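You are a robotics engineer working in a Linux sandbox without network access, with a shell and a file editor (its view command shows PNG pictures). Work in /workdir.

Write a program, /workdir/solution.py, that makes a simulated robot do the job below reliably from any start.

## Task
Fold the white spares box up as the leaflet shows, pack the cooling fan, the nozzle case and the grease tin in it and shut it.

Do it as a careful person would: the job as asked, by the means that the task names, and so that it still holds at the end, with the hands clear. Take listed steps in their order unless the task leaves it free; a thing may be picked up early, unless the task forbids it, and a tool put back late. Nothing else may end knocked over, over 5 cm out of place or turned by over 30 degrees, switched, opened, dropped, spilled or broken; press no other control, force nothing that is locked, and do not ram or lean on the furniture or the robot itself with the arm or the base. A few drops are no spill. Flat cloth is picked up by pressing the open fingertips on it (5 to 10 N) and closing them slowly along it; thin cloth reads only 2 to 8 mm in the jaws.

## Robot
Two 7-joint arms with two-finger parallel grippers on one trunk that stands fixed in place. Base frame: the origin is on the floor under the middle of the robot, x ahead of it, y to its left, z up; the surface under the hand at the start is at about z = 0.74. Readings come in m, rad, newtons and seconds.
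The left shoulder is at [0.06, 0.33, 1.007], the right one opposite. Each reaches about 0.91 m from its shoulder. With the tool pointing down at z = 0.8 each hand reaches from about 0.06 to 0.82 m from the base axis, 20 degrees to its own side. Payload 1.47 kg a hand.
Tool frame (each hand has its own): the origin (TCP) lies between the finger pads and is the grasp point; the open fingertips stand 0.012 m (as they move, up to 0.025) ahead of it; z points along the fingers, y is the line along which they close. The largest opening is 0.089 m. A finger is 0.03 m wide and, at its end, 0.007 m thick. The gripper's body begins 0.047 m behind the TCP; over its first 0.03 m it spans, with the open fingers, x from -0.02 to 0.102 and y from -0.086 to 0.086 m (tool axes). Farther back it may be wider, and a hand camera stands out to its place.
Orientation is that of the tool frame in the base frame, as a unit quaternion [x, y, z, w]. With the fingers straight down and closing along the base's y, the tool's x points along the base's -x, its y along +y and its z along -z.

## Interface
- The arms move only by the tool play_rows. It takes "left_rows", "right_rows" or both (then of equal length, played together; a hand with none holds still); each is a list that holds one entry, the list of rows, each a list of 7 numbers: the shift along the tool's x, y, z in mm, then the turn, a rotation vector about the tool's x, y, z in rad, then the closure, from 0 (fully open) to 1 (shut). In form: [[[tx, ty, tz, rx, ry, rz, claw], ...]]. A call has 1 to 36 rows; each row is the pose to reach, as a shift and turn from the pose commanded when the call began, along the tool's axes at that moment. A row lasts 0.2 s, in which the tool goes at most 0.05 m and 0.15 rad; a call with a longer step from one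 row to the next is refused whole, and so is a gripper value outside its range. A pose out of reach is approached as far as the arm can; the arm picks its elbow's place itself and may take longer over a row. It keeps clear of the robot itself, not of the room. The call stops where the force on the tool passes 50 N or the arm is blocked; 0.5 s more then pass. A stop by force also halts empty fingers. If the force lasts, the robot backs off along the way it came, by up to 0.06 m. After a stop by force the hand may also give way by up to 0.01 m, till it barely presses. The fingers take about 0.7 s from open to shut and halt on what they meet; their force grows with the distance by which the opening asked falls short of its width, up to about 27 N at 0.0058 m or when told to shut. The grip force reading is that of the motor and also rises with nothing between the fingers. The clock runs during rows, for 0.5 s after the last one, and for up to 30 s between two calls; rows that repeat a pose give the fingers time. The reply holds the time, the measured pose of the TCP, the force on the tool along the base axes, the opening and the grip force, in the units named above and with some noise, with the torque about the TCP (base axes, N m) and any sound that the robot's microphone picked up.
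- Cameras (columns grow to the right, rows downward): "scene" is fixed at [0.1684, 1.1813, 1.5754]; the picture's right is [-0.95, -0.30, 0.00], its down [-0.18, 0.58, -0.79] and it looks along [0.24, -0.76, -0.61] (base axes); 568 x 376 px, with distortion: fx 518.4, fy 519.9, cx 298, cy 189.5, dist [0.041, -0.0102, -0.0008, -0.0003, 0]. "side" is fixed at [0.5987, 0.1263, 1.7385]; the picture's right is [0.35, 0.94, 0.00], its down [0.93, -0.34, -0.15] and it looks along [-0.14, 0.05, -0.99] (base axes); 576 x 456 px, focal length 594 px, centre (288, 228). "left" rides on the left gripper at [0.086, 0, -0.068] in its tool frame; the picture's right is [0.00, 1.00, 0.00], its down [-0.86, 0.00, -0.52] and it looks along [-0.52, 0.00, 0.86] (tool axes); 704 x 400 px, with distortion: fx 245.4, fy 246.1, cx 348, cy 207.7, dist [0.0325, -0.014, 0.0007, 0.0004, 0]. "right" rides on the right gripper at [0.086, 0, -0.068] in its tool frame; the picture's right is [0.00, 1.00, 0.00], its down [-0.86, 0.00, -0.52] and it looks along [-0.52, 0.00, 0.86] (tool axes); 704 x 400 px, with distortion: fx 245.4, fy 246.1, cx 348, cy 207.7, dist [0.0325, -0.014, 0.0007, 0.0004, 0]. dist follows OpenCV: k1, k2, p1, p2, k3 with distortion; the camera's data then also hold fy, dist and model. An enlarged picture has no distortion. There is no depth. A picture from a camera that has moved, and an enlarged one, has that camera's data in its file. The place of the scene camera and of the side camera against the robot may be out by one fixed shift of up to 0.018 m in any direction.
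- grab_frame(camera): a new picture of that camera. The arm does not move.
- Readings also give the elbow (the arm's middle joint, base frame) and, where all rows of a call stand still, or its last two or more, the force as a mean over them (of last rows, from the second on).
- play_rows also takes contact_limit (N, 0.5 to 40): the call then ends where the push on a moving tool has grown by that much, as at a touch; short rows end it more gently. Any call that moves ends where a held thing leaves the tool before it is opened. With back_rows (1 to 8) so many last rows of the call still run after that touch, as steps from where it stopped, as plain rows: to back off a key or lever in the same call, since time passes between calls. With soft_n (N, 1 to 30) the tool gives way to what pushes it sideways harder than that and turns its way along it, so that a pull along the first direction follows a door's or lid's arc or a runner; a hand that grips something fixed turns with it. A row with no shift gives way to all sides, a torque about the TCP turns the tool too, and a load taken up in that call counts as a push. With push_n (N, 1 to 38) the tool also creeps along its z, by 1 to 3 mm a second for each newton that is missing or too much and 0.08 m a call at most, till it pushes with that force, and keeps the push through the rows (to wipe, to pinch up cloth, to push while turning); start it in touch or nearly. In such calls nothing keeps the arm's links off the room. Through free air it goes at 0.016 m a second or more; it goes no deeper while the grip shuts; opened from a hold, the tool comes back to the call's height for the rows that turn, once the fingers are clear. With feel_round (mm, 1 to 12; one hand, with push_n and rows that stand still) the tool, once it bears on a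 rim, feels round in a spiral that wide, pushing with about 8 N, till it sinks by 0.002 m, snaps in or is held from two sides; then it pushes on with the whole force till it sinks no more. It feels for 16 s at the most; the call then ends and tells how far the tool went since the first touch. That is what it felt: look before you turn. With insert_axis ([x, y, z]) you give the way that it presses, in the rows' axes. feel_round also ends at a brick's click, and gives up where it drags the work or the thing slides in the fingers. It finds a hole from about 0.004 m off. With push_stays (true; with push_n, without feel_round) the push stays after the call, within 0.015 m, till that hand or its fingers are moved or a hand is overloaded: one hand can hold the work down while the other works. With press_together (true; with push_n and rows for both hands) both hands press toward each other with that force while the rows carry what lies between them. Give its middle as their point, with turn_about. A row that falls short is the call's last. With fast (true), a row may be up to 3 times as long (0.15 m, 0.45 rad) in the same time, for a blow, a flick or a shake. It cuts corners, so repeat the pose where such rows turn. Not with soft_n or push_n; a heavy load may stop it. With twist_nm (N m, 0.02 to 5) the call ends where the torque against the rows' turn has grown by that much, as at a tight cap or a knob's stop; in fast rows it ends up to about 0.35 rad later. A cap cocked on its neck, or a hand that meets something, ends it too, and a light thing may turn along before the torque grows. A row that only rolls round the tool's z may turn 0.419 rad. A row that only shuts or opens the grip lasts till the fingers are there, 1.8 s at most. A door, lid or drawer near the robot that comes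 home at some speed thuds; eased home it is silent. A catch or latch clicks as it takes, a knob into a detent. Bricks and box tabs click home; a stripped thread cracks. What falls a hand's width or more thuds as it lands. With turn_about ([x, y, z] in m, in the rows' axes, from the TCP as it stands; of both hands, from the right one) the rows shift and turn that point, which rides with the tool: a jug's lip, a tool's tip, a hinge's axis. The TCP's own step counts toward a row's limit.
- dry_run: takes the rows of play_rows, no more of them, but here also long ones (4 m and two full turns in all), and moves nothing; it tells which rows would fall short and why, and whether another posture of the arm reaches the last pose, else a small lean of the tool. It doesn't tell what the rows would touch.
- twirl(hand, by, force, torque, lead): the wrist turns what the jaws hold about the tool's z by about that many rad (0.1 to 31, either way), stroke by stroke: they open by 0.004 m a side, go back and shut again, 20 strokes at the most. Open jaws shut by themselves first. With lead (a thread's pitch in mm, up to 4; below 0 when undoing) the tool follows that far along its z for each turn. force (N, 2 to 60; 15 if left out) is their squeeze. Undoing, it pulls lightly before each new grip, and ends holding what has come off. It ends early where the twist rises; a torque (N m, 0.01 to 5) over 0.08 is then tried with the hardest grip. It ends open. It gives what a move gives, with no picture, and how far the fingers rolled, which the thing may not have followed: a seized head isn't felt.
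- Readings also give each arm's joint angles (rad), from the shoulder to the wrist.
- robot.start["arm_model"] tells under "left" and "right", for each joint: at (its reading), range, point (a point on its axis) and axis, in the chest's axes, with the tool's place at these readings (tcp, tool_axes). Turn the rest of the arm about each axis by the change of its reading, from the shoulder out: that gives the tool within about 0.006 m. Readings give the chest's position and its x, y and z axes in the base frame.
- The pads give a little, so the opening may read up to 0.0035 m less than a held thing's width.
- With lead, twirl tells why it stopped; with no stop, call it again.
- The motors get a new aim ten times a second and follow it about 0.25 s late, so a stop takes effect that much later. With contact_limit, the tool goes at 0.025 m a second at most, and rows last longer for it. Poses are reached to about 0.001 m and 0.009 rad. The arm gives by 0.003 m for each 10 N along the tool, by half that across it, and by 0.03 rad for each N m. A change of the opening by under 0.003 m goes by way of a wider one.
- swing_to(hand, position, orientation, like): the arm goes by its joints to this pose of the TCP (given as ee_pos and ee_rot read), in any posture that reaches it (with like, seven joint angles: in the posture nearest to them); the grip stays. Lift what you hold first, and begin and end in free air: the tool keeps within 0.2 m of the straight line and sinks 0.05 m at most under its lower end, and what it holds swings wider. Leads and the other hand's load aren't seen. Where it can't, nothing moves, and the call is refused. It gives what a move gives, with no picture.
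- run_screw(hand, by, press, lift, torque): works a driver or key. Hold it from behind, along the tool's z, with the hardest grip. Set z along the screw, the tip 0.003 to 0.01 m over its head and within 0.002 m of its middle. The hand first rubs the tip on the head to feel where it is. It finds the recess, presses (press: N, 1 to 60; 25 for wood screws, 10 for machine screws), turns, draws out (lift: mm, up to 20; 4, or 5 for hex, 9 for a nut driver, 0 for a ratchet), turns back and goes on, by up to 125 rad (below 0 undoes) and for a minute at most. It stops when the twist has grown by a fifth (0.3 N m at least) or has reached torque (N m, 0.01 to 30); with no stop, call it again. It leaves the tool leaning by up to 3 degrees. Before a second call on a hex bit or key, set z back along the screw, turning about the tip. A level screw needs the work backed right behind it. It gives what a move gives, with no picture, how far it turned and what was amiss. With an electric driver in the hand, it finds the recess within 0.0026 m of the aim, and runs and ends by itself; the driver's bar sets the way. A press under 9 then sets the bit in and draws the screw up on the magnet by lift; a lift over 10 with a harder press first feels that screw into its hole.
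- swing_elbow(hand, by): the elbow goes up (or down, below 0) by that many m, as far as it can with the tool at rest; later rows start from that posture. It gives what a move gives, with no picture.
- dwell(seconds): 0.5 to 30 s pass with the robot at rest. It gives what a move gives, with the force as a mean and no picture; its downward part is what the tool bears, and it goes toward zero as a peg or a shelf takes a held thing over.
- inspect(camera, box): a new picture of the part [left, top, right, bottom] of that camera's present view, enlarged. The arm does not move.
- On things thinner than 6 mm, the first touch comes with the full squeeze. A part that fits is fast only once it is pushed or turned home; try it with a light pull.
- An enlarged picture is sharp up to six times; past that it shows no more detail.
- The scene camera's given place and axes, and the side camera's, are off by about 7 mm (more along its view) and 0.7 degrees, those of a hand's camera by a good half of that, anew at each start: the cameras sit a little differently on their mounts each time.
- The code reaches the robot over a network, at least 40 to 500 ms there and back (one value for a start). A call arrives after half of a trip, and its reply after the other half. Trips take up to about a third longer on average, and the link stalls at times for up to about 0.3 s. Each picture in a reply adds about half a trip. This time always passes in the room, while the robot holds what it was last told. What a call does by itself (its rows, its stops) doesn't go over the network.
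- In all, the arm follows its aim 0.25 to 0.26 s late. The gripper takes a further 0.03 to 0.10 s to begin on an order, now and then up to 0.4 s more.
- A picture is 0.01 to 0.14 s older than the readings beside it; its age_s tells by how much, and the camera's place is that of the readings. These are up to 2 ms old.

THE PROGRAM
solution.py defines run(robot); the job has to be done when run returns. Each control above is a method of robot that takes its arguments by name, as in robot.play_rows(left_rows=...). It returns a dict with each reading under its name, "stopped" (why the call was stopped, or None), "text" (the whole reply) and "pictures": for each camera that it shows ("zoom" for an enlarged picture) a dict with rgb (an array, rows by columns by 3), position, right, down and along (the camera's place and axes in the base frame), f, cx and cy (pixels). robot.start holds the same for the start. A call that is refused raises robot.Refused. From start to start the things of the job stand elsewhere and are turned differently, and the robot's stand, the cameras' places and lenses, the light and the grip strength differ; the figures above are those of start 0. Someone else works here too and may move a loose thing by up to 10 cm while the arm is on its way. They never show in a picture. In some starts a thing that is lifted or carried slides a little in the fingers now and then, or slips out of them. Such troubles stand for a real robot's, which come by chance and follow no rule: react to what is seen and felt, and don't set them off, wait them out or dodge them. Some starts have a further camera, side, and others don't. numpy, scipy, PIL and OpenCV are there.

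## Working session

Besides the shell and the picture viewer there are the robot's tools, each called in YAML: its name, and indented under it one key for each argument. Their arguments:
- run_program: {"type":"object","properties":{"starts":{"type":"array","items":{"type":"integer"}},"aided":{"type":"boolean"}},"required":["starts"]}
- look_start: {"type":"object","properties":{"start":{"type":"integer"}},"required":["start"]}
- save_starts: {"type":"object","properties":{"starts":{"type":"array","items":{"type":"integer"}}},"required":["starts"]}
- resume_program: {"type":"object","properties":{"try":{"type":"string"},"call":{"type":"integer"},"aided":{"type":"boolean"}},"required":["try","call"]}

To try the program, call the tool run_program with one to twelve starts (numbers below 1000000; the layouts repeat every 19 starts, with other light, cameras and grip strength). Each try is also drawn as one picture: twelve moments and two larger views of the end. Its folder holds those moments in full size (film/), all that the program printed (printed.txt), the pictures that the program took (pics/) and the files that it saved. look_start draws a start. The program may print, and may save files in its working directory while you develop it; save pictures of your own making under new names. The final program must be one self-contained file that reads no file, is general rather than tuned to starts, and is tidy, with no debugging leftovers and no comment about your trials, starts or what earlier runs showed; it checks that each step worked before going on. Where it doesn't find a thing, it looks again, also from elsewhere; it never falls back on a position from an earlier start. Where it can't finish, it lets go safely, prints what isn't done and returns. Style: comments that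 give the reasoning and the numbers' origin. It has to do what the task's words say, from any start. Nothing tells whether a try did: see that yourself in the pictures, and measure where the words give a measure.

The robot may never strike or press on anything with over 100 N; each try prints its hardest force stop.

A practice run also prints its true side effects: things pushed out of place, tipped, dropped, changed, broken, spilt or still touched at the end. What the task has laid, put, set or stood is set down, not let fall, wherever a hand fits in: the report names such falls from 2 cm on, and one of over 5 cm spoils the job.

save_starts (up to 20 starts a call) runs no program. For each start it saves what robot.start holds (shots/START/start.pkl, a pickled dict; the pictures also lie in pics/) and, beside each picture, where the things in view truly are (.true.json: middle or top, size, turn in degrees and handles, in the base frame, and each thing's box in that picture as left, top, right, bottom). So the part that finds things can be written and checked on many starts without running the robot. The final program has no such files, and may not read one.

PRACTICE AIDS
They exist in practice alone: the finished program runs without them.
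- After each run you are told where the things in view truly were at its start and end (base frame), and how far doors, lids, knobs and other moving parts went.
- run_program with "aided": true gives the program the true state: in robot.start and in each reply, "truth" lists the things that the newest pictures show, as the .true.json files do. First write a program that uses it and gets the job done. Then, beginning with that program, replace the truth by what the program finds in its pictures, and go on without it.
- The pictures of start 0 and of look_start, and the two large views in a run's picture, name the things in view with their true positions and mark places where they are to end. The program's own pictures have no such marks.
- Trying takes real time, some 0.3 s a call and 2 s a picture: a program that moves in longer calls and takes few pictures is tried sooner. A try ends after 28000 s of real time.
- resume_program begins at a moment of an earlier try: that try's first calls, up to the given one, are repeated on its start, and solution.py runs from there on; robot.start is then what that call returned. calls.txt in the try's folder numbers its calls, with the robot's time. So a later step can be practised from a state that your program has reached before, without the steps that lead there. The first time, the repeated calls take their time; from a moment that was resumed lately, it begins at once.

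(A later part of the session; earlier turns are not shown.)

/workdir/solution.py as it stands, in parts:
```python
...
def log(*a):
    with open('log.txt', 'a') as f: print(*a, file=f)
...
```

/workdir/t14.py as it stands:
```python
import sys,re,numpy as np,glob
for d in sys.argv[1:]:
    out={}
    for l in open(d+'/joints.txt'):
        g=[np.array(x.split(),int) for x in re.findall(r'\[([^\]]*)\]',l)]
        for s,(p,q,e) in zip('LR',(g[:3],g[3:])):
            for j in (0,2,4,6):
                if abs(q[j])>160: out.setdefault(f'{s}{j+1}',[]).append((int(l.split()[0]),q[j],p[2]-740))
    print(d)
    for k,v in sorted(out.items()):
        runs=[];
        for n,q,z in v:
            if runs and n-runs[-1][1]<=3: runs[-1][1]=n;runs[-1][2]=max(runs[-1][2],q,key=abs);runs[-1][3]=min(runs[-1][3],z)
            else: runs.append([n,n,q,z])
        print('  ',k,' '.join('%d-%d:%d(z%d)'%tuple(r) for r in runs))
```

run_program:
  starts: [0,3,7,11,13,18,1,2]
  aided: true

```text
start 0: the program ran to its end; ended at 530 s after 187 calls; force stops 0; side effects: none; picture: runs/052_start0/film.png
truly, at the start (base frame, m): white spares box middle [0.535, 0.269, 0.741], turned 14.0 degrees; cooling fan middle [0.458, 0.011, 0.75], turned 165.0 degrees; white spares box inside top [0.534, 0.271, 0.743], turned 14.0 degrees; nozzle case middle [0.419, -0.096, 0.75], turned 26.0 degrees; grease tin middle [0.587, -0.072, 0.75], turned -88.0 degrees; white spares box left back ear middle [0.397, 0.345, 0.741], turned to 0.0 degrees (shut 90.0, open 0.0); white spares box left side middle [0.422, 0.242, 0.741], turned to 0.0 degrees (shut 90.0, open 0.0); white spares box back wall middle [0.51, 0.372, 0.741], turned to -0.0 degrees (shut 90.0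, open 0.0); white spares box left lid wing middle [0.382, 0.449, 0.741], turned to 0.0 degrees (shut 90.0, open 0.0); white spares box left front ear middle [0.447, 0.137, 0.741], turned to -0.0 degrees (shut 90.0, open 0.0); white spares box lid middle [0.486, 0.471, 0.741], turned to 0.0 degrees (shut 90.0, open 0.0); white spares box front wall middle [0.56, 0.166, 0.741], turned to -0.0 degrees (shut 90.0, open 0.0); white spares box wall top middle [0.566, 0.139, 0.741], turned to -0.0 degrees (shut 90.0, open 0.0); white spares box right back ear middle [0.622, 0.399, 0.741], turned to 0.0 degrees (shut 90.0, open 0.0); white spares box right side middle [0.648, 0.297, 0.741], turned to 0.0 degrees (shut 90.0, open 0.0); white spares box inner wall middle [0.573, 0.112, 0.741], turned to 0.0 degrees (shut 90.0, open 0.0)
truly, at the end (base frame, m): white spares box middle [0.467, 0.256, 0.742], turned -13.0 degrees; cooling fan middle [0.458, 0.011, 0.75], turned 165.0 degrees; white spares box inside top [0.467, 0.258, 0.743], turned -13.0 degrees; nozzle case middle [0.419, -0.096, 0.75], turned 26.0 degrees; grease tin middle [0.587, -0.072, 0.75], turned -88.0 degrees; white spares box left back ear middle [0.419, 0.344, 0.769], turned to 96.6 degrees (shut 90.0, open 0.0); white spares box left lid wing middle [0.412, 0.485, 0.742], turned to 0.3 degrees (shut 90.0, open 0.0); white spares box left side middle [0.375, 0.278, 0.766], turned to 84.4 degrees (shut 90.0, open 0.0); white spares box lid middle [0.514, 0.458, 0.741], turned to 0.0 degrees (shut 90.0, open 0.0); white spares box back wall middle [0.491, 0.36, 0.742], turned to -0.0 degrees (shut 90.0, open 0.0); white spares box lid flap middle [0.536, 0.552, 0.742], turned to 0.1 degrees (shut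 90.0, open 0.0); white spares box right back ear middle [0.551, 0.313, 0.77], turned to 98.3 degrees (shut 90.0, open 0.0); white spares box left front ear middle [0.337, 0.181, 0.764], turned to -31.5 degrees (shut 90.0, open 0.0)
truly, parts that move: white spares box left back ear turns from 90 (shut) to 0 (open) degrees: 0 at the start, -57.4 to 161.7 on the way, 96.6 at the end; white spares box left side turns from 90 (shut) to 0 (open) degrees: 0 at the start, 0 to 154.2 on the way, 84.4 at the end; white spares box back wall turns from 90 (shut) to 0 (open) degrees: -0 at the start, -0.1 to 0.2 on the way, -0 at the end; white spares box left lid wing turns from 90 (shut) to 0 (open) degrees: 0 at the start, 0 to 0.4 on the way, 0.3 at the end; white spares box left front ear turns from 90 (shut) to 0 (open) degrees: -0 at the start, -57.4 to 0.1 on the way, -31.5 at the end; white spares box lid turns from 90 (shut) to 0 (open) degrees: 0 at the start, -0.2 to 0 on the way, 0 at the end; white spares box front wall turns from 90 (shut) to 0 (open) degrees: -0 at the start, -0 to 0.3 on the way, 0.2 at the end; white spares box wall top turns from 90 (shut) to 0 (open) degrees: -0 at the start, -0 to 0.2 on the way, 0.1 at the end
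The right elbow stays where it is, as swing_to was refused: it found no way there; nothing moved.
Trying again, as the right hand did not get to [585. 183. 845.].
The right elbow stays where it is, as swing_to was refused: it found no way there; nothing moved.
Trying again, as the right hand did not get to [585. 183. 845.].
The right elbow stays where it is, as swing_to was refused: it found no way there; nothing moved.
Trying again, as the right hand did not get to [585. 183. 845.].
The right elbow stays where it is, as swing_to was refused: it found no way there; nothing moved.
Stopped, as the right side leans outward. Not done: turning the ears in, locking the front wall, folding the wings and the flap, raising the back wall, packing the spares, shutting the lid.

start 3: the program ran to its end; ended at 886 s after 299 calls; force stops 0; side effects: none; picture: runs/052_start3/film.png
truly, at the start (base frame, m): white spares box middle [0.534, 0.033, 0.741], turned 8.0 degrees; cooling fan middle [0.575, -0.216, 0.75], turned 9.0 degrees; white spares box inside top [0.533, 0.035, 0.743], turned 8.0 degrees; nozzle case middle [0.407, -0.176, 0.75], turned 15.0 degrees; grease tin middle [0.728, -0.105, 0.75], turned 44.0 degrees; white spares box back wall middle [0.519, 0.138, 0.741], turned to -0.0 degrees (shut 90.0, open 0.0); white spares box lid middle [0.506, 0.238, 0.741], turned to 0.0 degrees (shut 90.0, open 0.0); white spares box right back ear middle [0.634, 0.153, 0.741], turned to 0.0 degrees (shut 90.0, open 0.0); white spares box right lid wing middle [0.61, 0.256, 0.741], turned to 0.0 degrees (shut 90.0, open 0.0); white spares box left back ear middle [0.404, 0.122, 0.741], turned to 0.0 degrees (shut 90.0, open 0.0); white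 spares box left lid wing middle [0.4, 0.227, 0.741], turned to 0.0 degrees (shut 90.0, open 0.0); white spares box lid flap middle [0.492, 0.334, 0.741], turned to 0.0 degrees (shut 90.0, open 0.0); white spares box inner wall middle [0.556, -0.127, 0.741], turned to 0.0 degrees (shut 90.0, open 0.0); white spares box right side middle [0.649, 0.049, 0.741], turned to 0.0 degrees (shut 90.0, open 0.0); white spares box left side middle [0.419, 0.017, 0.741], turned to 0.0 degrees (shut 90.0, open 0.0); white spares box wall top middle [0.552, -0.1, 0.741], turned to -0.0 degrees (shut 90.0, open 0.0)
truly, at the end (base frame, m): white spares box middle [0.526, 0.03, 0.741], turned 8.0 degrees; cooling fan middle [0.572, 0.003, 0.753], turned 8.0 degrees; white spares box inside top [0.526, 0.032, 0.743], turned 8.0 degrees; nozzle case middle [0.489, 0.023, 0.753], turned -82.0 degrees; grease tin middle [0.562, 0.068, 0.753], turned -54.0 degrees
truly, parts that move: white spares box back wall turns from 90 (shut) to 0 (open) degrees: -0 at the start, -0.2 to 90.8 on the way, 87.4 at the end; white spares box lid turns from 90 (shut) to 0 (open) degrees: 0 at the start, -0.3 to 91.5 on the way, 91.5 at the end; white spares box right back ear turns from 90 (shut) to 0 (open) degrees: 0 at the start, -24.1 to 165.1 on the way, 89.8 at the end; white spares box right lid wing turns from 90 (shut) to 0 (open) degrees: 0 at the start, 0 to 166.5 on the way, 99.6 at the end; white spares box left back ear turns from 90 (shut) to 0 (open) degrees: 0 at the start, -46.9 to 164.6 on the way, 91.1 at the end; white spares box left lid wing turns from 90 (shut) to 0 (open) degrees: 0 at the start, 0 to 160.5 on the way, 95.8 at the end; white spares box lid flap turns from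 90 (shut) to 0 (open) degrees: 0 at the start, 0 to 132.2 on the way, 88 at the end; white spares box inner wall turns from 90 (shut) to 0 (open) degrees: 0 at the start, 0 to 109.9 on the way, 90.4 at the end
The box is folded, packed and shut.

start 7: the program ran to its end; ended at 1033 s after 384 calls; force stops 0; side effects: nozzle case was let fall 3 cm into its place; picture: runs/052_start7/film.png
truly, at the start (base frame, m): white spares box middle [0.358, 0.106, 0.741], turned -19.0 degrees; cooling fan middle [0.328, -0.163, 0.75], turned -169.0 degrees; white spares box inside top [0.359, 0.108, 0.743], turned -19.0 degrees; nozzle case middle [0.463, -0.193, 0.75], turned -66.0 degrees; grease tin middle [0.553, -0.102, 0.75], turned 126.0 degrees; white spares box right side middle [0.468, 0.067, 0.741], turned to 0.0 degrees (shut 90.0, open 0.0); white spares box back wall middle [0.394, 0.206, 0.741], turned to -0.0 degrees (shut 90.0, open 0.0); white spares box front wall middle [0.323, 0.006, 0.741], turned to -0.0 degrees (shut 90.0, open 0.0); white spares box left side middle [0.249, 0.145, 0.741], turned to 0.0 degrees (shut 90.0, open 0.0); white spares box wall top middle [0.314, -0.02, 0.741], turned to -0.0 degrees (shut 90.0, open 0.0); white spares box right back ear middle [0.503, 0.167, 0.741], turned to 0.0 degrees (shut 90.0, open 0.0); white spares box right front ear middle [0.432, -0.034, 0.741], turned to -0.0 degrees (shut 90.0, open 0.0); white spares box inner wall middle [0.304, -0.046, 0.741], turned to 0.0 degrees (shut 90.0, open 0.0); white spares box left back ear middle [0.284, 0.245, 0.741], turned to 0.0 degrees (shut 90.0, open 0.0); white spares box left front ear middle [0.213, 0.044, 0.741],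 turned to -0.0 degrees (shut 90.0, open 0.0); white spares box lid middle [0.427, 0.302, 0.741], turned to 0.0 degrees (shut 90.0, open 0.0)
truly, at the end (base frame, m): white spares box middle [0.391, 0.089, 0.741], turned -13.0 degrees; cooling fan middle [0.424, 0.048, 0.753], turned 167.0 degrees; white spares box inside top [0.391, 0.091, 0.743], turned -13.0 degrees; nozzle case middle [0.372, 0.053, 0.776], turned -103.0 degrees; grease tin middle [0.438, 0.112, 0.753], turned 82.0 degrees; white spares box lid flap middle [0.443, 0.311, 0.896], turned to 60.4 degrees (shut 90.0, open 0.0); white spares box left lid wing middle [0.347, 0.269, 0.841], turned to 99.7 degrees (shut 90.0, open 0.0); white spares box lid middle [0.431, 0.26, 0.825], turned to -0.2 degrees (shut 90.0, open 0.0); white spares box right lid wing middle [0.51, 0.231, 0.841], turned to 101.0 degrees (shut 90.0, open 0.0); white spares box left back ear middle [0.345, 0.176, 0.766], turned to 98.2 degrees (shut 90.0, open 0.0); white spares box back wall middle [0.413, 0.187, 0.758], turned to 42.0 degrees (shut 90.0, open 0.0)
truly, parts that move: white spares box right side turns from 90 (shut) to 0 (open) degrees: 0 at the start, 0 to 146.7 on the way, 89.2 at the end; white spares box back wall turns from 90 (shut) to 0 (open) degrees: -0 at the start, -0.1 to 90.7 on the way, 42 at the end; white spares box front wall turns from 90 (shut) to 0 (open) degrees: -0 at the start, -0 to 91.3 on the way, 89.4 at the end; white spares box left side turns from 90 (shut) to 0 (open) degrees: 0 at the start, 0 to 153.1 on the way, 90.1 at the end; white spares box wall top turns from 90 (shut) to 0 (open) degrees: -0 at the start, -0 to 97.3 on the way, 89.2 at the end; white spares box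 right back ear turns from 90 (shut) to 0 (open) degrees: 0 at the start, -27.9 to 161.9 on the way, 95.7 at the end; white spares box right front ear turns from 90 (shut) to 0 (open) degrees: -0 at the start, -27.9 to 164.2 on the way, 89.6 at the end; white spares box inner wall turns from 90 (shut) to 0 (open) degrees: 0 at the start, 0 to 109.1 on the way, 89.9 at the end
Trying again, as the right hand did not get to [263.  75. 845.].
Trying again, as the nozzle case did not come to lie on the floor.
Trying again, as the nozzle case is not to be seen.
Stopped, as the nozzle case is not to be seen. Not done: packing the spares, shutting the lid.

start 11: the program ran to its end; ended at 952 s after 327 calls; force stops 0; side effects: none; picture: runs/052_start11/film.png
truly, at the start (base frame, m): white spares box middle [0.421, 0.008, 0.741], turned 1.0 degrees; cooling fan middle [0.449, -0.218, 0.75], turned 128.0 degrees; white spares box inside top [0.421, 0.01, 0.743], turned 1.0 degrees; nozzle case middle [0.314, -0.221, 0.75], turned -115.0 degrees; grease tin middle [0.62, -0.158, 0.75], turned -40.0 degrees; white spares box back wall middle [0.42, 0.114, 0.741], turned to -0.0 degrees (shut 90.0, open 0.0); white spares box right side middle [0.538, 0.009, 0.741], turned to 0.0 degrees (shut 90.0, open 0.0); white spares box right back ear middle [0.536, 0.115, 0.741], turned to 0.0 degrees (shut 90.0, open 0.0); white spares box lid middle [0.419, 0.215, 0.741], turned to 0.0 degrees (shut 90.0, open 0.0); white spares box front wall middle [0.423, -0.098, 0.741], turned to -0.0 degrees (shut 90.0, open 0.0); white spares box left side middle [0.305, 0.007, 0.741], turned to 0.0 degrees (shut 90.0, open 0.0); white spares box left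 back ear middle [0.304, 0.113, 0.741], turned to 0.0 degrees (shut 90.0, open 0.0); leaflet middle [0.703, 0.144, 0.873], turned -89.0 degrees; white spares box right lid wing middle [0.525, 0.219, 0.741], turned to 0.0 degrees (shut 90.0, open 0.0); white spares box right front ear middle [0.539, -0.098, 0.741], turned to -0.0 degrees (shut 90.0, open 0.0); white spares box wall top middle [0.423, -0.126, 0.741], turned to -0.0 degrees (shut 90.0, open 0.0)
truly, at the end (base frame, m): white spares box middle [0.407, 0.018, 0.741], turned -2.0 degrees; cooling fan middle [0.446, -0.02, 0.753], turned 88.0 degrees; white spares box inside top [0.407, 0.02, 0.743], turned -2.0 degrees; nozzle case middle [0.367, 0.014, 0.753], turned -92.0 degrees; grease tin middle [0.449, 0.047, 0.753], turned -72.0 degrees
truly, parts that move: white spares box back wall turns from 90 (shut) to 0 (open) degrees: -0 at the start, -0.1 to 90.8 on the way, 87.5 at the end; white spares box right side turns from 90 (shut) to 0 (open) degrees: 0 at the start, 0 to 145.7 on the way, 89.2 at the end; white spares box right back ear turns from 90 (shut) to 0 (open) degrees: 0 at the start, -26.8 to 164.4 on the way, 90 at the end; white spares box lid turns from 90 (shut) to 0 (open) degrees: 0 at the start, -0.3 to 91.8 on the way, 91.8 at the end; white spares box front wall turns from 90 (shut) to 0 (open) degrees: -0 at the start, -0 to 91 on the way, 89.4 at the end; white spares box left side turns from 90 (shut) to 0 (open) degrees: 0 at the start, 0 to 151.1 on the way, 90.7 at the end; white spares box left back ear turns from 90 (shut) to 0 (open) degrees: 0 at the start, -46.3 to 161.8 on the way, 90.8 at the end; white spares box right lid wing turns from 90 (shut) to 0 (open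) degrees: 0 at the start, 0 to 167.5 on the way, 100.2 at the end
Trying again, as the nozzle case slipped out of the fingers.
The box is folded, packed and shut.

start 13: the program ran to its end; ended at 540 s after 194 calls; force stops 0; side effects: none; picture: runs/052_start13/film.png
truly, at the start (base frame, m): white spares box middle [0.37, 0.273, 0.741], turned -36.0 degrees; cooling fan middle [0.278, -0.05, 0.75], turned -24.0 degrees; white spares box inside top [0.371, 0.274, 0.743], turned -36.0 degrees; nozzle case middle [0.529, -0.1, 0.75], turned 139.0 degrees; grease tin middle [0.415, -0.005, 0.75], turned 0.0 degrees; white spares box right back ear middle [0.526, 0.291, 0.741], turned to 0.0 degrees (shut 90.0, open 0.0); white spares box back wall middle [0.432, 0.359, 0.741], turned to -0.0 degrees (shut 90.0, open 0.0); white spares box right side middle [0.465, 0.205, 0.741], turned to 0.0 degrees (shut 90.0, open 0.0); white spares box right lid wing middle [0.579, 0.382, 0.741], turned to 0.0 degrees (shut 90.0, open 0.0); white spares box lid middle [0.491, 0.441, 0.741], turned to 0.0 degrees (shut 90.0, open 0.0); white spares box left back ear middle [0.338, 0.426, 0.741], turned to 0.0 degrees (shut 90.0, open 0.0); white spares box right front ear middle [0.402, 0.118, 0.741], turned to -0.0 degrees (shut 90.0, open 0.0); white spares box left side middle [0.276, 0.34, 0.741], turned to 0.0 degrees (shut 90.0, open 0.0); white spares box front wall middle [0.308, 0.186, 0.741], turned to -0.0 degrees (shut 90.0, open 0.0); white spares box left lid wing middle [0.407, 0.505, 0.741], turned to 0.0 degrees (shut 90.0, open 0.0); leaflet middle [0.742, 0.233, 0.873], turned -95.0 degrees
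truly, at the end (base frame, m): white spares box middle [0.425, 0.245, 0.741], turned -14.0 degrees; cooling fan middle [0.278, -0.05, 0.75], turned -24.0 degrees; white spares box inside top [0.425, 0.247, 0.743], turned -14.0 degrees; nozzle case middle [0.529, -0.1, 0.75], turned 139.0 degrees; grease tin middle [0.415, -0.005, 0.75], turned 0.0 degrees; white spares box left lid wing middle [0.373, 0.475, 0.742], turned to 0.2 degrees (shut 90.0, open 0.0); white spares box left back ear middle [0.378, 0.334, 0.769], turned to 98.3 degrees (shut 90.0, open 0.0); white spares box lid middle [0.475, 0.446, 0.742], turned to -0.0 degrees (shut 90.0, open 0.0); white spares box left side middle [0.334, 0.268, 0.766], turned to 84.4 degrees (shut 90.0, open 0.0); white spares box back wall middle [0.451, 0.348, 0.742], turned to 0.0 degrees (shut 90.0, open 0.0); white spares box lid flap middle [0.499, 0.54, 0.742], turned to 0.1 degrees (shut 90.0, open 0.0); white spares box right back ear middle [0.505, 0.303, 0.766], turned to 96.5 degrees (shut 90.0, open 0.0); white spares box right lid wing middle [0.579, 0.424, 0.742], turned to 0.2 degrees (shut 90.0, open 0.0); white spares box left front ear middle [0.295, 0.171, 0.765], turned to -29.0 degrees (shut 90.0, open 0.0); white spares box right side middle [0.513, 0.223, 0.766], turned to 90.2 degrees (shut 90.0, open 0.0)
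truly, parts that move: white spares box right back ear turns from 90 (shut) to 0 (open) degrees: 0 at the start, -43.2 to 161.7 on the way, 96.5 at the end; white spares box back wall turns from 90 (shut) to 0 (open) degrees: -0 at the start, -0.1 to 0.2 on the way, 0 at the end; white spares box right side turns from 90 (shut) to 0 (open) degrees: 0 at the start, 0 to 150.3 on the way, 90.2 at the end; white spares box right lid wing turns from 90 (shut) to 0 (open) degrees: 0 at the start, 0 to 0.3 on the way, 0.2 at the end; white spares box lid turns from 90 (shut) to 0 (open) degrees: 0 at the start, -0.2 to 0.1 on the way, -0 at the end; white spares box left back ear turns from 90 (shut) to 0 (open) degrees: 0 at the start, -53.3 to 165 on the way, 98.3 at the end; white spares box right front ear turns from 90 (shut) to 0 (open) degrees: -0 at the start, -43.3 to 163.7 on the way, 97.7 at the end; white spares box left side turns from 90 (shut) to 0 (open) degrees: 0 at the start, 0 to 153 on the way, 84.4 at the end
The right elbow stays where it is, as swing_to was refused: it found no way there; nothing moved.
The right elbow stays where it is, as swing_to was refused: it found no way there; nothing moved.
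Trying again, as the right hand did not get to [278. 198. 829.].
The right elbow stays where it is, as swing_to was refused: it found no way there; nothing moved.
Trying again, as the right hand did not get to [277. 198. 829.].
The right elbow stays where it is, as swing_to was refused: it found no way there; nothing moved.
Trying again, as the right hand did not get to [277. 198. 829.].
The right elbow stays where it is, as swing_to was refused: it found no way there; nothing moved.
Trying again, as the right hand did not get to [278. 198. 829.].
The right elbow stays where it is, as swing_to was refused: it found no way there; nothing moved.
Stopped, as the left front ear does not stay in. Not done: turning the ears in, locking the front wall, folding the wings and the flap, raising the back wall, packing the spares, shutting the lid.

start 18: the program ran to its end; ended at 1000 s after 367 calls; force stops 0; side effects: none; picture: runs/052_start18/film.png
truly, at the start (base frame, m): white spares box middle [0.49, 0.075, 0.741], turned 5.0 degrees; cooling fan middle [0.449, -0.176, 0.75], turned -64.0 degrees; white spares box inside top [0.489, 0.077, 0.743], turned 5.0 degrees; nozzle case middle [0.738, -0.045, 0.75], turned -94.0 degrees; grease tin middle [0.668, -0.093, 0.75], turned -166.0 degrees; white spares box right back ear middle [0.597, 0.19, 0.741], turned to 0.0 degrees (shut 90.0, open 0.0); white spares box right lid wing middle [0.578, 0.294, 0.741], turned to 0.0 degrees (shut 90.0, open 0.0); white spares box back wall middle [0.481, 0.181, 0.741], turned to -0.0 degrees (shut 90.0, open 0.0); white spares box right side middle [0.605, 0.085, 0.741], turned to 0.0 degrees (shut 90.0, open 0.0); white spares box lid middle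 [0.473, 0.282, 0.741], turned to 0.0 degrees (shut 90.0, open 0.0); white spares box inner wall middle [0.503, -0.086, 0.741], turned to -0.0 degrees (shut 90.0, open 0.0); white spares box wall top middle [0.5, -0.058, 0.741], turned to -0.0 degrees (shut 90.0, open 0.0); white spares box lid flap middle [0.465, 0.378, 0.741], turned to 0.0 degrees (shut 90.0, open 0.0); white spares box left front ear middle [0.383, -0.041, 0.741], turned to -0.0 degrees (shut 90.0, open 0.0); white spares box front wall middle [0.498, -0.03, 0.741], turned to -0.0 degrees (shut 90.0, open 0.0); leaflet middle [0.886, 0.295, 0.873], turned -96.0 degrees
truly, at the end (base frame, m): white spares box middle [0.5, 0.073, 0.741], turned -5.0 degrees; cooling fan middle [0.535, 0.035, 0.753], turned -95.0 degrees; white spares box inside top [0.5, 0.075, 0.743], turned -5.0 degrees; nozzle case middle [0.46, 0.075, 0.753], turned -94.0 degrees; grease tin middle [0.544, 0.1, 0.753], turned 128.0 degrees
truly, parts that move: white spares box right back ear turns from 90 (shut) to 0 (open) degrees: 0 at the start, -23 to 164.4 on the way, 90.4 at the end; white spares box right lid wing turns from 90 (shut) to 0 (open) degrees: 0 at the start, 0 to 166.3 on the way, 99.5 at the end; white spares box back wall turns from 90 (shut) to 0 (open) degrees: -0 at the start, -0.2 to 90.8 on the way, 87.5 at the end; white spares box right side turns from 90 (shut) to 0 (open) degrees: 0 at the start, 0 to 144.3 on the way, 89.2 at the end; white spares box lid turns from 90 (shut) to 0 (open) degrees: 0 at the start, -0.3 to 92.2 on the way, 92.2 at the end; white spares box inner wall turns from 90 (shut) to 0 (open) degrees: -0 at the start, -0 to 109.4 on the way, 89.6 at the end; white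 spares box wall top turns from 90 (shut) to 0 (open) degrees: -0 at the start, -0 to 98.2 on the way, 89.5 at the end; white spares box lid flap turns from 90 (shut) to 0 (open) degrees: 0 at the start, 0 to 135.8 on the way, 87.4 at the end
The box is folded, packed and shut.

start 1: the program ran to its end; ended at 506 s after 182 calls; force stops 0; side effects: none; picture: runs/052_start1/film.png
truly, at the start (base frame, m): white spares box middle [0.416, 0.174, 0.741], turned -18.0 degrees; cooling fan middle [0.593, -0.062, 0.75], turned -159.0 degrees; white spares box inside top [0.416, 0.175, 0.743], turned -18.0 degrees; nozzle case middle [0.4, -0.119, 0.75], turned 39.0 degrees; grease tin middle [0.296, -0.165, 0.75], turned -157.0 degrees; white spares box right side middle [0.526, 0.137, 0.741], turned to 0.0 degrees (shut 90.0, open 0.0); white spares box front wall middle [0.382, 0.073, 0.741], turned to -0.0 degrees (shut 90.0, open 0.0); white spares box wall top middle [0.374, 0.046, 0.741], turned to -0.0 degrees (shut 90.0, open 0.0); white spares box right front ear middle [0.492, 0.035, 0.741], turned to -0.0 degrees (shut 90.0, open 0.0); white spares box back wall middle [0.449, 0.275, 0.741], turned to -0.0 degrees (shut 90.0, open 0.0); white spares box inner wall middle [0.365, 0.02, 0.741], turned to 0.0 degrees (shut 90.0, open 0.0); white spares box left side middle [0.305, 0.21, 0.741], turned to 0.0 degrees (shut 90.0, open 0.0); white spares box right back ear middle [0.559, 0.238, 0.741], turned to 0.0 degrees (shut 90.0, open 0.0); white spares box left front ear middle [0.272, 0.108, 0.741], turned to -0.0 degrees (shut 90.0, open 0.0); white spares box left back ear middle [0.339, 0.311, 0.741], turned to 0.0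 degrees (shut 90.0, open 0.0); white spares box lid middle [0.481, 0.371, 0.741], turned to 0.0 degrees (shut 90.0, open 0.0)
truly, at the end (base frame, m): white spares box middle [0.438, 0.146, 0.741], turned -4.0 degrees; cooling fan middle [0.593, -0.062, 0.75], turned -159.0 degrees; white spares box inside top [0.438, 0.148, 0.743], turned -4.0 degrees; nozzle case middle [0.4, -0.119, 0.75], turned 39.0 degrees; grease tin middle [0.296, -0.165, 0.75], turned -157.0 degrees; white spares box left lid wing middle [0.346, 0.363, 0.742], turned to 0.2 degrees (shut 90.0, open 0.0); white spares box lid flap middle [0.458, 0.449, 0.742], turned to 0.1 degrees (shut 90.0, open 0.0); white spares box lid middle [0.451, 0.353, 0.741], turned to -0.0 degrees (shut 90.0, open 0.0); white spares box left back ear middle [0.375, 0.225, 0.77], turned to 98.0 degrees (shut 90.0, open 0.0); white spares box back wall middle [0.445, 0.252, 0.741], turned to 0.0 degrees (shut 90.0, open 0.0); white spares box right lid wing middle [0.557, 0.349, 0.742], turned to 0.2 degrees (shut 90.0, open 0.0); white spares box right back ear middle [0.507, 0.216, 0.766], turned to 97.2 degrees (shut 90.0, open 0.0)
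truly, parts that move: white spares box right side turns from 90 (shut) to 0 (open) degrees: 0 at the start, 0 to 149.5 on the way, 89.7 at the end; white spares box front wall turns from 90 (shut) to 0 (open) degrees: -0 at the start, -0 to 0.1 on the way, 0.1 at the end; white spares box wall top turns from 90 (shut) to 0 (open) degrees: -0 at the start, -0 to 0.3 on the way, 0.2 at the end; white spares box right front ear turns from 90 (shut) to 0 (open) degrees: -0 at the start, -40.1 to 166.7 on the way, 99.6 at the end; white spares box back wall turns from 90 (shut) to 0 (open) degrees: -0 at the start, -0.1 to 0.3 on the way, 0 at the end; white spares box inner wall turns from 90 (shut) to 0 (open) degrees: 0 at the start, 0 to 0 on the way, -0 at the end; white spares box left side turns from 90 (shut) to 0 (open) degrees: 0 at the start, 0 to 151.3 on the way, 81.6 at the end; white spares box right back ear turns from 90 (shut) to 0 (open) degrees: 0 at the start, -40.1 to 162.8 on the way, 97.2 at the end
Trying again, as the right hand did not get to [309. 110. 845.].
Trying again, as the right hand did not get to [309. 110. 845.].
The right elbow stays where it is, as swing_to was refused: it found no way there; nothing moved.
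Trying again, as the right hand did not get to [309. 111. 845.].
Stopped, as the left side leans outward. Not done: turning the ears in, locking the front wall, folding the wings and the flap, raising the back wall, packing the spares, shutting the lid.

start 2: the program ran to its end; ended at 687 s after 249 calls; force stops 0; side effects: none; picture: runs/052_start2/film.png
truly, at the start (base frame, m): white spares box middle [0.405, 0.212, 0.741], turned 21.0 degrees; cooling fan middle [0.244, -0.019, 0.75], turned -126.0 degrees; white spares box inside top [0.404, 0.213, 0.743], turned 21.0 degrees; nozzle case middle [0.512, -0.135, 0.75], turned 144.0 degrees; grease tin middle [0.332, -0.07, 0.75], turned -63.0 degrees; white spares box right side middle [0.513, 0.253, 0.741], turned to 0.0 degrees (shut 90.0, open 0.0); white spares box right back ear middle [0.476, 0.351, 0.741], turned to 0.0 degrees (shut 90.0, open 0.0); white spares box back wall middle [0.367, 0.311, 0.741], turned to -0.0 degrees (shut 90.0, open 0.0); leaflet middle [0.695, 0.239, 0.873], turned -100.0 degrees; white spares box right front ear middle [0.551, 0.152, 0.741], turned to -0.0 degrees (shut 90.0, open 0.0); white spares box front wall middle [0.442, 0.112, 0.741], turned to -0.0 degrees (shut 90.0, open 0.0); white spares box right lid wing middle [0.429, 0.446, 0.741], turned to 0.0 degrees (shut 90.0, open 0.0); white spares box wall top middle [0.452, 0.086, 0.741], turned to -0.0 degrees (shut 90.0, open 0.0); white spares box lid middle [0.331, 0.406, 0.741], turned to 0.0 degrees (shut 90.0, open 0.0); white spares box left side middle [0.296, 0.171, 0.741], turned to 0.0 degrees (shut 90.0, open 0.0); white spares box left back ear middle [0.259,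 0.27, 0.741], turned to 0.0 degrees (shut 90.0, open 0.0)
truly, at the end (base frame, m): white spares box middle [0.403, 0.17, 0.741], turned -11.0 degrees; cooling fan middle [0.244, -0.019, 0.75], turned -126.0 degrees; white spares box inside top [0.404, 0.172, 0.743], turned -11.0 degrees; nozzle case middle [0.512, -0.135, 0.75], turned 144.0 degrees; grease tin middle [0.332, -0.07, 0.75], turned -63.0 degrees; white spares box left lid wing middle [0.339, 0.397, 0.742], turned to 0.4 degrees (shut 90.0, open 0.0); white spares box lid flap middle [0.46, 0.469, 0.742], turned to 0.1 degrees (shut 90.0, open 0.0); white spares box lid middle [0.442, 0.374, 0.742], turned to -0.0 degrees (shut 90.0, open 0.0); white spares box left back ear middle [0.351, 0.258, 0.77], turned to 94.9 degrees (shut 90.0, open 0.0); white spares box back wall middle [0.423, 0.275, 0.742], turned to 0.0 degrees (shut 90.0, open 0.0); white spares box left side middle [0.31, 0.188, 0.766], turned to 81.6 degrees (shut 90.0, open 0.0); white spares box right lid wing middle [0.547, 0.357, 0.742], turned to 0.2 degrees (shut 90.0, open 0.0); white spares box right back ear middle [0.481, 0.232, 0.767], turned to 97.3 degrees (shut 90.0, open 0.0)
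truly, parts that move: white spares box right side turns from 90 (shut) to 0 (open) degrees: 0 at the start, 0 to 145.9 on the way, 87.6 at the end; white spares box right back ear turns from 90 (shut) to 0 (open) degrees: 0 at the start, -27.3 to 163.3 on the way, 97.3 at the end; white spares box back wall turns from 90 (shut) to 0 (open) degrees: -0 at the start, -0.1 to 0.2 on the way, 0 at the end; white spares box right front ear turns from 90 (shut) to 0 (open) degrees: -0 at the start, -27.4 to 164.9 on the way, 98.8 at the end; white spares box front wall turns from 90 (shut) to 0 (open) degrees: -0 at the start, -0 to 0.1 on the way, 0 at the end; white spares box right lid wing turns from 90 (shut) to 0 (open) degrees: 0 at the start, 0 to 0.2 on the way, 0.2 at the end; white spares box wall top turns from 90 (shut) to 0 (open) degrees: -0 at the start, -0 to 0.2 on the way, 0.1 at the end; white spares box lid turns from 90 (shut) to 0 (open) degrees: 0 at the start, -0.2 to 0.1 on the way, -0 at the end
Trying again, as the right hand did not get to [260. 116. 828.].
Trying again, as the right hand did not get to [260. 116. 828.].
Trying again, as the right hand did not get to [273. 151. 845.].
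Trying again, as the right hand did not get to [272. 151. 845.].
Trying again, as the right hand did not get to [272. 151. 845.].
Stopped, as the left side leans outward. Not done: turning the ears in, locking the front wall, folding the wings and the flap, raising the back wall, packing the spares, shutting the lid.
```

```bash
cd /workdir; for k in 0 13 1 2; do echo == $k; grep -n "TEXT.*reach" runs/052_start$k/log.txt | head -2 | cut -c1-220; done; echo; grep -n -B6 -A3 -m1 "TEXT.*reach" runs/052_start2/log.txt | cut -c1-160; python t14.py runs/052_start{0,13,1,2}
```

```text
== 0
57:   TEXT right hand out of reach, approached as far as the arm can: row 23 (row 23: the arm would meet the other arm; short by 0.023 m and 0.017 rad)
62:   TEXT right hand out of reach, approached as far as the arm can: row 7 (row 7: the arm is stretched; short by 0.017 m and 0.0 rad)
== 13
66:   TEXT right hand out of reach, approached as far as the arm can: row 2 (row 2: the arm would meet the other arm; short by 0.037 m and 0.0 rad)
68:   TEXT right hand out of reach, approached as far as the arm can: row 2 (row 2: the arm would meet the other arm; short by 0.037 m and 0.0 rad)
== 1
63:   TEXT right hand out of reach, approached as far as the arm can: row 6 (row 6: the arm would meet the other arm; short by 0.018 m and 0.0 rad)
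64:   TEXT right hand out of reach, approached as far as the arm can: row 1 (row 1: the arm would meet the other arm; short by 0.037 m and 0.0 rad)
== 2
85:   TEXT right hand out of reach, approached as far as the arm can: row 4 (row 4: the arm would meet the other arm; short by 0.029 m and 0.0 rad)
86:   TEXT right hand out of reach, approached as far as the arm can: row 1 (row 1: the arm would meet the other arm; short by 0.016 m and 0.0 rad)

79-200 t563 look right -110 120 224/362 [408.1 171.4 -10.9] err [1.1 0.4 0.1] ls 82/83 lfe -42/-20 lbe 94/95 rs 79/79 rfe -42/-13 rbe 97/97
80-200 t563 hold [ 0.2 -0.6 -0.2] [ 0.6 -0.7 29.9] lbe=95
81-204 t588 ear held [-0.5  0.2 -0.7] rfe=165 rs=76
82-207 t593 look right -70 0 279/393 [408.2 171.3 -10.8] err [1.2 0.3 0.2] ls 82/83 lfe -42/-20 lbe 96/95 rs 77/76 rfe 98/99 rbe 99/97
83-210 t600 square [ 4.5  1.7 -1.1] rfe=99 rs=92
84-213 t605 look right -70 0 271/370 [408.  171.2 -10.9] err [1.  0.2 0.1] ls 83/83 lfe -42/-20 lbe 96/95 rs 88/88 rfe 98/99 rbe 100/97
85:   TEXT right hand out of reach, approached as far as the arm can: row 4 (row 4: the arm would meet the other arm; short by 0.029 m and 0.0 rad)
86-   TEXT right hand out of reach, approached as far as the arm can: row 1 (row 1: the arm would meet the other arm; short by 0.016 m and 0.0 rad)
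87-218 t612 look right -70 0 298/364 [407.9 171.6 -10.9] err [0.9 0.6 0.1] ls 83/83 lfe -20/-20 lbe 97/95 rs 88/88 rfe 98/99 rbe 101/97
88-   TEXT right hand out of reach, approached as far as the arm can: row 4 (row 4: the arm would meet the other arm; short by 0.028 m and 0.0 rad)
runs/052_start0
   L7 1-10:-175(z349)
   R7 174-174:162(z231) 178-180:163(z228)
runs/052_start13
   L7 3-10:-166(z350)
   R7 18-23:-175(z230) 161-185:174(z46)
runs/052_start1
   L7 3-10:-175(z350)
runs/052_start2
   L7 3-10:-162(z351)
   R7 231-233:163(z179)
```

```bash
cd /workdir && f(){ grep -E "^($2) " runs/$1/joints.txt | sed -E 's/ +/ /g; s/\[ /[/g'; }; f 052_start2 "19[2-7]|21[2-5]"; echo; f 051_start13 "12[0-9]|13[5-7]"; grep "hold \[" runs/051_start13/log.txt | cut -c1-40; echo; f 052_start0 "16[1-9]"
```

```text
192 t547.6 swing L [420 219 929] [105 35 -114 136 58 86 -47] [69 171 1260] R [318 -468 1089] [120 40 -159 128 13 89 -43] [0 -191 1266]
193 t548.7 play_ L [420 220 873] [98 31 -102 139 61 77 -51] [92 185 1263] R [318 -468 1089] [120 40 -159 128 13 89 -43] [0 -191 1266]
195 t552.5 play_ L [416 217 770] [76 34 -74 141 74 67 -62] [154 169 1241] R [318 -468 1089] [120 40 -159 128 13 89 -43] [0 -191 1266]
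196 t554.6 play_ L [417 218 764] [74 35 -71 140 75 68 -64] [160 168 1238] R [317 -468 1089] [120 40 -159 128 13 89 -43] [0 -191 1266]
197 t556.3 play_ L [417 218 764] [74 34 -72 141 76 67 -64] [156 170 1239] R [318 -468 1089] [120 40 -159 128 13 89 -43] [0 -191 1266]
212 t604.8 play_ L [417 218 764] [74 34 -72 141 76 67 -64] [154 172 1238] R [396 105 970] [109 35 -73 95 34 76 131] [51 -143 1236]
214 t608.4 play_ L [417 218 764] [74 34 -72 141 76 67 -64] [154 172 1238] R [332 110 914] [72 12 -15 111 4 57 156] [107 -227 1282]
215 t609.2 play_ L [417 218 764] [74 34 -72 141 76 67 -64] [154 172 1238] R [332 110 914] [72 12 -15 111 4 57 156] [105 -228 1281]

120 t389.9 swing L [442 287 764] [134 -19 -140 139 27 39 -43] [175 402 1273] R [407 131 970] [99 35 -62 88 31 76 136] [76 -135 1233]
122 t393.0 play_ L [442 287 764] [134 -19 -140 139 27 39 -43] [175 402 1273] R [548 132 825] [70 59 -47 66 42 71 127] [189 -91 1130]
123 t394.3 play_ L [442 287 764] [134 -19 -140 139 27 39 -43] [175 402 1273] R [548 130 765] [70 64 -46 68 45 66 126] [192 -80 1103]
124 t398.7 play_ L [442 287 764] [134 -19 -140 139 27 39 -43] [175 402 1273] R [493 178 781] [76 62 -46 69 44 67 132] [160 -70 1114]
125 t414.4 dwell L [442 287 764] [134 -19 -140 139 27 39 -43] [175 402 1273] R [494 178 781] [76 62 -46 69 44 67 132] [160 -70 1114]
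126 t417.1 play_ L [442 287 764] [134 -19 -140 139 27 39 -43] [175 402 1273] R [476 118 868] [85 46 -54 86 39 68 128] [121 -103 1189]
127 t419.0 play_ L [442 287 764] [134 -19 -140 139 27 39 -43] [175 402 1273] R [416 172 968] [91 42 -57 75 34 81 139] [98 -113 1210]
129 t422.7 play_ L [442 287 764] [134 -19 -140 139 27 39 -43] [175 402 1273] R [550 168 846] [65 64 -45 49 41 79 134] [214 -93 1102]
135 t435.3 play_ L [442 287 764] [134 -19 -140 139 27 39 -43] [175 402 1273] R [285 193 828] [112 43 -55 100 41 59 144] [19 -105 1201]
136 t436.6 play_ L [442 287 764] [134 -19 -140 139 27 39 -43] [175 402 1273] R [283 188 770] [110 48 -51 103 46 53 141] [18 -92 1177]
137 t440.9 play_ L [442 287 764] [134 -19 -140 139 27 39 -43] [175 402 1273] R [353 209 781] [98 54 -49 89 45 60 139] [64 -71 1155]
67 t184 hold [ 0.9  2.1 -0.2] [ 0.1  1.4
121 t390 hold [-1.9 -0.1 -0.1] [-0.4 -1.

161 t469.1 play_ L [481 304 764] [49 42 -63 125 68 76 -70] [237 201 1209] R [584 145 827] [58 67 -41 45 39 78 133] [238 -103 1087]
162 t470.7 play_ L [481 304 764] [49 42 -63 125 68 76 -70] [237 201 1209] R [583 146 764] [59 71 -39 48 39 71 132] [240 -101 1064]
163 t475.0 play_ L [481 304 764] [49 42 -63 125 68 76 -70] [237 201 1209] R [529 194 779] [66 69 -41 50 40 72 138] [207 -82 1076]
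164 t490.6 dwell L [481 304 764] [49 42 -63 125 68 76 -70] [237 201 1209] R [529 194 779] [66 69 -41 50 40 72 138] [207 -82 1076]
165 t493.3 play_ L [481 304 764] [49 42 -63 125 68 76 -70] [237 201 1209] R [509 132 865] [76 50 -48 75 37 70 130] [157 -98 1166]
166 t496.2 play_ L [481 304 764] [49 42 -63 125 68 76 -70] [237 201 1209] R [456 189 972] [45 40 14 60 -9 81 160] [210 -157 1202]
168 t500.1 play_ L [481 304 764] [49 42 -63 125 68 76 -70] [237 201 1209] R [573 172 845] [42 69 10 30 -9 82 150] [270 -128 1063]
169 t501.2 play_ L [481 304 764] [49 42 -63 125 68 76 -70] [237 201 1209] R [560 160 849] [40 57 10 50 -9 73 152] [266 -147 1120]
```

```bash
cd /workdir && cat > lg.sh <<'E'
#!/bin/bash
# lg.sh run from-step [to-step]
sed -n "/===== $2/,/===== ${3:-nothing}/p" runs/$1/log.txt | sed -E 's/ (fw|wt|iw|ls|rs|lfe|rfe|lbe|rbe|llw|rlw) -?[0-9]+(\/-?[0-9]+)?//g; s/ +/ /g; s/\[ /[/g; s/stopped in //; s/ \(right hand\): the force on the tool changed by.*/ touch/' | cut -c1-170
E
chmod +x lg.sh; ./lg.sh 052_start7 pack | head -42; ./lg.sh 052_start11 pack shut | grep -A8 "gripped nozzle" | head -14; grep -h "drag to\|STOP.*hand): the force" runs/052_*/log.txt | grep -B1 "drag to" | grep -c STOP;  grep -h "drag to" runs/052_*/log.txt | wc -l
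```

```text
===== pack call 298 t 877.2 [2.1 0.7 -2.8 2.2 0.2 1.6 -0.7] [1.9 0.7 -1. 2.2 1.7 0.7 -0.1]
301 t883 look right -120 0 167/206 [391.7 87.3 -13.3] err [0.7 -1.7 -0.3] bw 39 lf 68/60
 spares gt [553. -103.6 180. ] err [0. -1.6] | unseen ['nc', 'cf']
 spares gt [554.5 -102.9 90. ] err [1.5 -0.9] | unseen ['nc', 'cf']
306 t895 gripped grease tin 44.7 [-0.1 0.3 0.5] bw=42
307 t899 over grease tin 44.7 [0.1 0.3 -0.1] l=0
 STOP row 10 touch
309 t903 set down 7.74 44.7 [-0.7 -0.1 1.1] 
313 t909 look right -120 0 111/116 [391.4 87.1 -13.2] err [0.4 -1.9 -0.2] bw 39 lf 68/60
 spares gt [439.5 112.9 45. ] err [1.5 0.9] | unseen ['nc', 'cf']
 spares nc [465.2 -193.2 114.2] err [2.2 -0.2] cf [327.3 -160.6 11.3] err [-0.7 2.4] | unseen ['gt']
318 t920 gripped cooling fan 50.1 [0.6 0.7 -0.5] 
319 t924 over cooling fan 50.1 [0.3 -0.6 -0.7] 
 STOP row 10 touch
321 t928 set down 6.21 50.1 [-0.5 0.7 0. ] 
325 t935 look right -120 0 124/200 [391.9 87.1 -13.4] err [0.9 -1.9 -0.4] bw 38 lf 68/60
325 t935 look right -120 120 124/200 [391.9 87.1 -13.4] err [0.9 -1.9 -0.4] bw 38 lf 68/60
 spares cf [426.9 52. 166. ] err [2.9 4. ] gt [440.3 113.8 90. ] err [2.3 1.8] | unseen ['nc']
 spares nc [464. -193.5 115.8] err [1. -0.5] | unseen ['cf', 'gt']
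330 t946 gripped nozzle case 45.8 [0.3 -0.3 0.2] 
 TEXT right hand out of reach, approached as far as the arm can: row 16 (row 16: joint 1, 7 at its end (1 is at the shoulder); short by 0.025 m and 0.0 rad)
331 t950 over nozzle case 45.8 [-0.1 0.3 -0.4] 
 TEXT right hand out of reach, approached as far as the arm can: row 1 (row 1: joint 1, 7 at its end (1 is at the shoulder); short by 0.01 m and 0.0 rad)
 TEXT right hand out of reach, approached as far as the arm can: row 3 (row 3: joint 1, 7 at its end (1 is at the shoulder); short by 0.005 m and 0.0 rad)
333 t952 set down 65.54 45.8 [-0.5 -0.2 -0.3] 
339 t960 look right -120 0 219/308 [391.5 87.5 -13.1] err [0.5 -1.5 -0.1] bw 36 lf 68/60
 spares cf [426.7 51.9 166.6] err [2.7 3.9] gt [439.7 112.8 45. ] err [1.7 0.8] | unseen ['nc']
 spares | unseen ['nc', 'cf', 'gt']
 spares | unseen ['nc', 'cf', 'gt']
 spares | unseen ['nc', 'cf', 'gt']
 spares | unseen ['nc', 'cf', 'gt']
 spares | unseen ['nc', 'cf', 'gt']
 spares | unseen ['nc', 'cf', 'gt']
 spares cf [422.5 47.6 74.1] err [-1.5 -0.4] gt [439. 112. 90.] err [1. 0.] | unseen ['nc']
 spares gt [438.6 112.4 135. ] err [0.6 0.4] | unseen ['nc', 'cf']
 TEXT right hand out of reach, approached as far as the arm can: row 4 (row 4: joint 1 at its end (1 is at the shoulder); short by 0.006 m and 0.0 rad)
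 spares gt [438.2 112. 90. ] err [0.2 0. ] | unseen ['nc', 'cf']
 TEXT right hand out of reach, approached as far as the arm can: row 2 (row 2: joint 1 at its end (1 is at the shoulder); short by 0.029 m and 0.0 rad)
 spares gt [438.2 112. 90. ] err [0.2 0. ] | unseen ['nc', 'cf']
364 t1000 look right -120 0 220/271 [391.3 86.9 -13. ] err [0.3 -2.1 0. ] bw 36 lf 68/60
 spares cf [427.9 50.8 167.5] err [3.9 2.8] gt [439.3 113.3 90. ] err [1.3 1.3] | unseen ['nc']
 spares | unseen ['nc', 'cf', 'gt']
270 t791 gripped nozzle case 45.8 [-0.1 -0.2 0.1] 
 STOP row 7 (right hand): the held thing left the tool; the commanded pose is now the measured one
 TEXT row 7 (right hand): the held thing left the tool; the commanded pose is now the measured one
272 t795 over nozzle case 0.0 [0.9 -0.4 -0.4] 
276 t800 look right -120 0 146/171 [408.9 16.5 -2. ] err [0.9 -1.5 0. ] bw 41/42 lf 68/66
 spares gt [619.7 -158.1 45. ] err [-0.3 -0.1] | unseen ['nc', 'cf']
 spares nc [316.1 -217. 66.8] err [0.1 1. ] | unseen ['cf', 'gt']
281 t810 gripped nozzle case 46.2 [0.6 -0.1 -0.9] 
282 t814 over nozzle case 46.2 [0.6 0.1 -0.1] 
 STOP row 10 touch
284 t818 set down 8.11 46.2 [1. -0.3 0.1] 
288 t824 look right -120 0 118/123 [409.2 16.5 -2. ] err [1.2 -1.5 0. ] bw 41/42 lf 68/66
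 spares nc [368.6 17.5 88.2] err [-0.4 2.5] gt [619.6 -157.6 180. ] err [-0.4 0.4] | unseen ['cf']
 spares gt [619.6 -157.6 90. ] err [-0.4 0.4] | unseen ['nc', 'cf']
27
32
```

```bash
cd /workdir && for k in 0 7 13 2; do echo == $k; grep -E -B1 "drag to|ease" runs/052_start$k/log.txt | grep -E "STOP|drag to|ease" | sed -E 's/ +/ /g; s/: the force on the tool changed by.*/ touch/; s/stopped in//' | cut -c1-75 | tr '\n' '|' | cut -c1-900; echo; done; grep -h "STOP" runs/052_start2/log.txt | head -1; grep -E "^2[5-9] |^3[01] " runs/052_start7/joints.txt | sed -E 's/ +/ /g; s/\[ /[/g'
```

```text
== 0
20 t51 ease -2.34 goal [458. 258. -15.] | STOP  row 13 (right hand) touch|32 t84 drag to [ 0. -0.2 1. ] [-1.2 0.1 1.8] |36 t92 ease -1.66 goal [466. 258. -15.] | STOP  row 19 (right hand) touch|46 t122 drag to [ 0.5 -0.6 1.6] [0.1 0.2 0. ] |50 t129 ease -0.38 goal [466. 258. -15.] |60 t157 drag to [-1.9 3.6 9.1] [ 4.7 -0.8 8.7] |64 t164 ease -0.03 goal [466. 258. -15.] |74 t191 drag to [-1.9 2.5 11.6] [ 5.5 -2. 10.5] |78 t198 ease 0.12 goal [466. 258. -15.] |88 t222 drag to [-1.7 3.1 9.9] [ 2.2 -0.5 10.2] |92 t230 ease 0.23 goal None |

== 7
20 t58 ease 0.04 goal [418. 98. -9.] | STOP  row 4 (right hand) touch|31 t91 drag to [0.5 0.3 1.5] [-0.7 0.1 1.2] |36 t101 ease 0.13 goal [410. 82. -9.] | STOP  row 3 (right hand) touch|47 t132 drag to [-0.7 -0.5 3.8] [ 0.1 -0.8 0.8] |52 t142 ease 0.24 goal [418. 98. -9.] | STOP  row 4 (right hand) touch|63 t172 drag to [-0.8 0. 2.2] [ 0.5 -0.8 0.5] |68 t181 ease 0.36 goal [410. 82. -9.] | STOP  row 6 (right hand) touch|79 t211 drag to [-1.3 -0.5 1.1] [ 0.6 -0.7 1. ] |84 t220 ease 0.59 goal None |218 t630 ease 0.85 goal None |306 t895 gripped grease tin 44.7 [-0.1 0.3 0.5] bw=42|307 t899 over grease tin 44.7 [ 0.1 0.3 -0.1] l=0|

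== 13
20 t54 ease -0.1 goal [442. 242. -9.] | STOP  row 6 (right hand) touch|32 t89 drag to [-0.7 0.2 2.5] [-0.2 0.3 0.6] |36 t97 ease -0.04 goal [450. 242. -9.] | STOP  row 13 (right hand) touch|46 t125 drag to [-0.3 -0.9 1.2] [ 0.2 -0.7 1.2] |50 t133 ease 0.1 goal [450. 242. -9.] | STOP  row 13 (right hand) touch|60 t160 drag to [-0.9 -0.4 1.9] [-1. 0.4 0. ] |64 t168 ease 0.13 goal [442. 242. -9.] | STOP  row 5 (right hand) touch|74 t192 drag to [-1.3 -0.3 0.1] [-0.7 -0.4 0.6] |78 t200 ease 0.01 goal [442. 242. -9.] | STOP  row 11 (right hand) touch|88 t226 drag to [0.4 0.4 0.9] [0.9 0.7 0.3] |92 t234 ease 0.46 goal None |

== 2
20 t54 ease -0.41 goal [402. 170. -12.] | STOP  row 6 (left hand) touch|31 t85 drag to [0.2 0.7 0.6] [ 0.4 -0.7 -0.1] |35 t93 ease -0.31 goal [402. 170. -12.] | STOP  row 3 (left hand) touch|46 t120 drag to [-1.3 0.2 1.1] [ 0.5 -0.8 0.8] |50 t128 ease -0.3 goal [402. 170. -12.] | STOP  row 6 (left hand) touch|60 t154 drag to [-0.7 -2. 5.4] [ 0.3 -0.8 1.1] |64 t162 ease -0.34 goal [402. 178. -12.] | STOP  row 8 (left hand) touch|74 t190 drag to [ 0.1 -0.4 2. ] [0.5 1.2 0.6] |78 t198 ease -0.33 goal [402. 170. -12.] | STOP  row 9 (left hand) touch|88 t223 drag to [-1.5 -1. 8.1] [ 0.5 -0.5 0.3] |92 t231 ease 0.0 goal [402. 178. -12.] | STOP  row 5 (left hand) touch|103 t259 drag to [-1. -1. 2.1] [ 0.9 -0.4 1.1] |107 t267 ease -0.07 goal [402. 170. -12.] |117 t293 drag to [-4.2 3.1 13.2] [3.7 0.6 9.7] |121 t301 ease 0.02 goal [402. 170. -12.] |131 t324 drag to [-4.4 3.5 15.4] [3.5 1.1 6.6] |

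   STOP stopped in row 6 (left hand): the force on the tool changed by as much as was asked; the commanded pose now lies on the row's line, as far along as th
25 t79.9 play_ L [436 318 859] [105 31 -105 143 38 53 -47] [71 185 1264] R [327 12 859] [130 10 -78 134 14 45 61] [61 -252 1296]
27 t82.8 play_ L [432 318 773] [82 25 -75 146 45 36 -50] [131 203 1268] R [327 11 859] [130 10 -79 134 14 45 61] [61 -252 1296]
28 t85.0 play_ L [432 318 767] [79 26 -72 146 46 35 -51] [134 200 1263] R [327 11 859] [130 10 -79 134 14 45 61] [61 -252 1296]
29 t87.0 play_ L [432 318 767] [79 26 -72 146 46 35 -51] [134 200 1263] R [324 12 773] [108 24 -54 135 35 36 47] [52 -175 1261]
30 t89.2 play_ L [432 318 767] [79 26 -72 146 46 35 -51] [134 200 1263] R [324 12 767] [107 25 -53 135 36 35 46] [53 -175 1260]
31 t91.0 play_ L [436 319 767] [78 26 -72 145 46 36 -50] [138 198 1262] R [336 12 767] [104 26 -51 133 36 36 43] [64 -168 1257]
```

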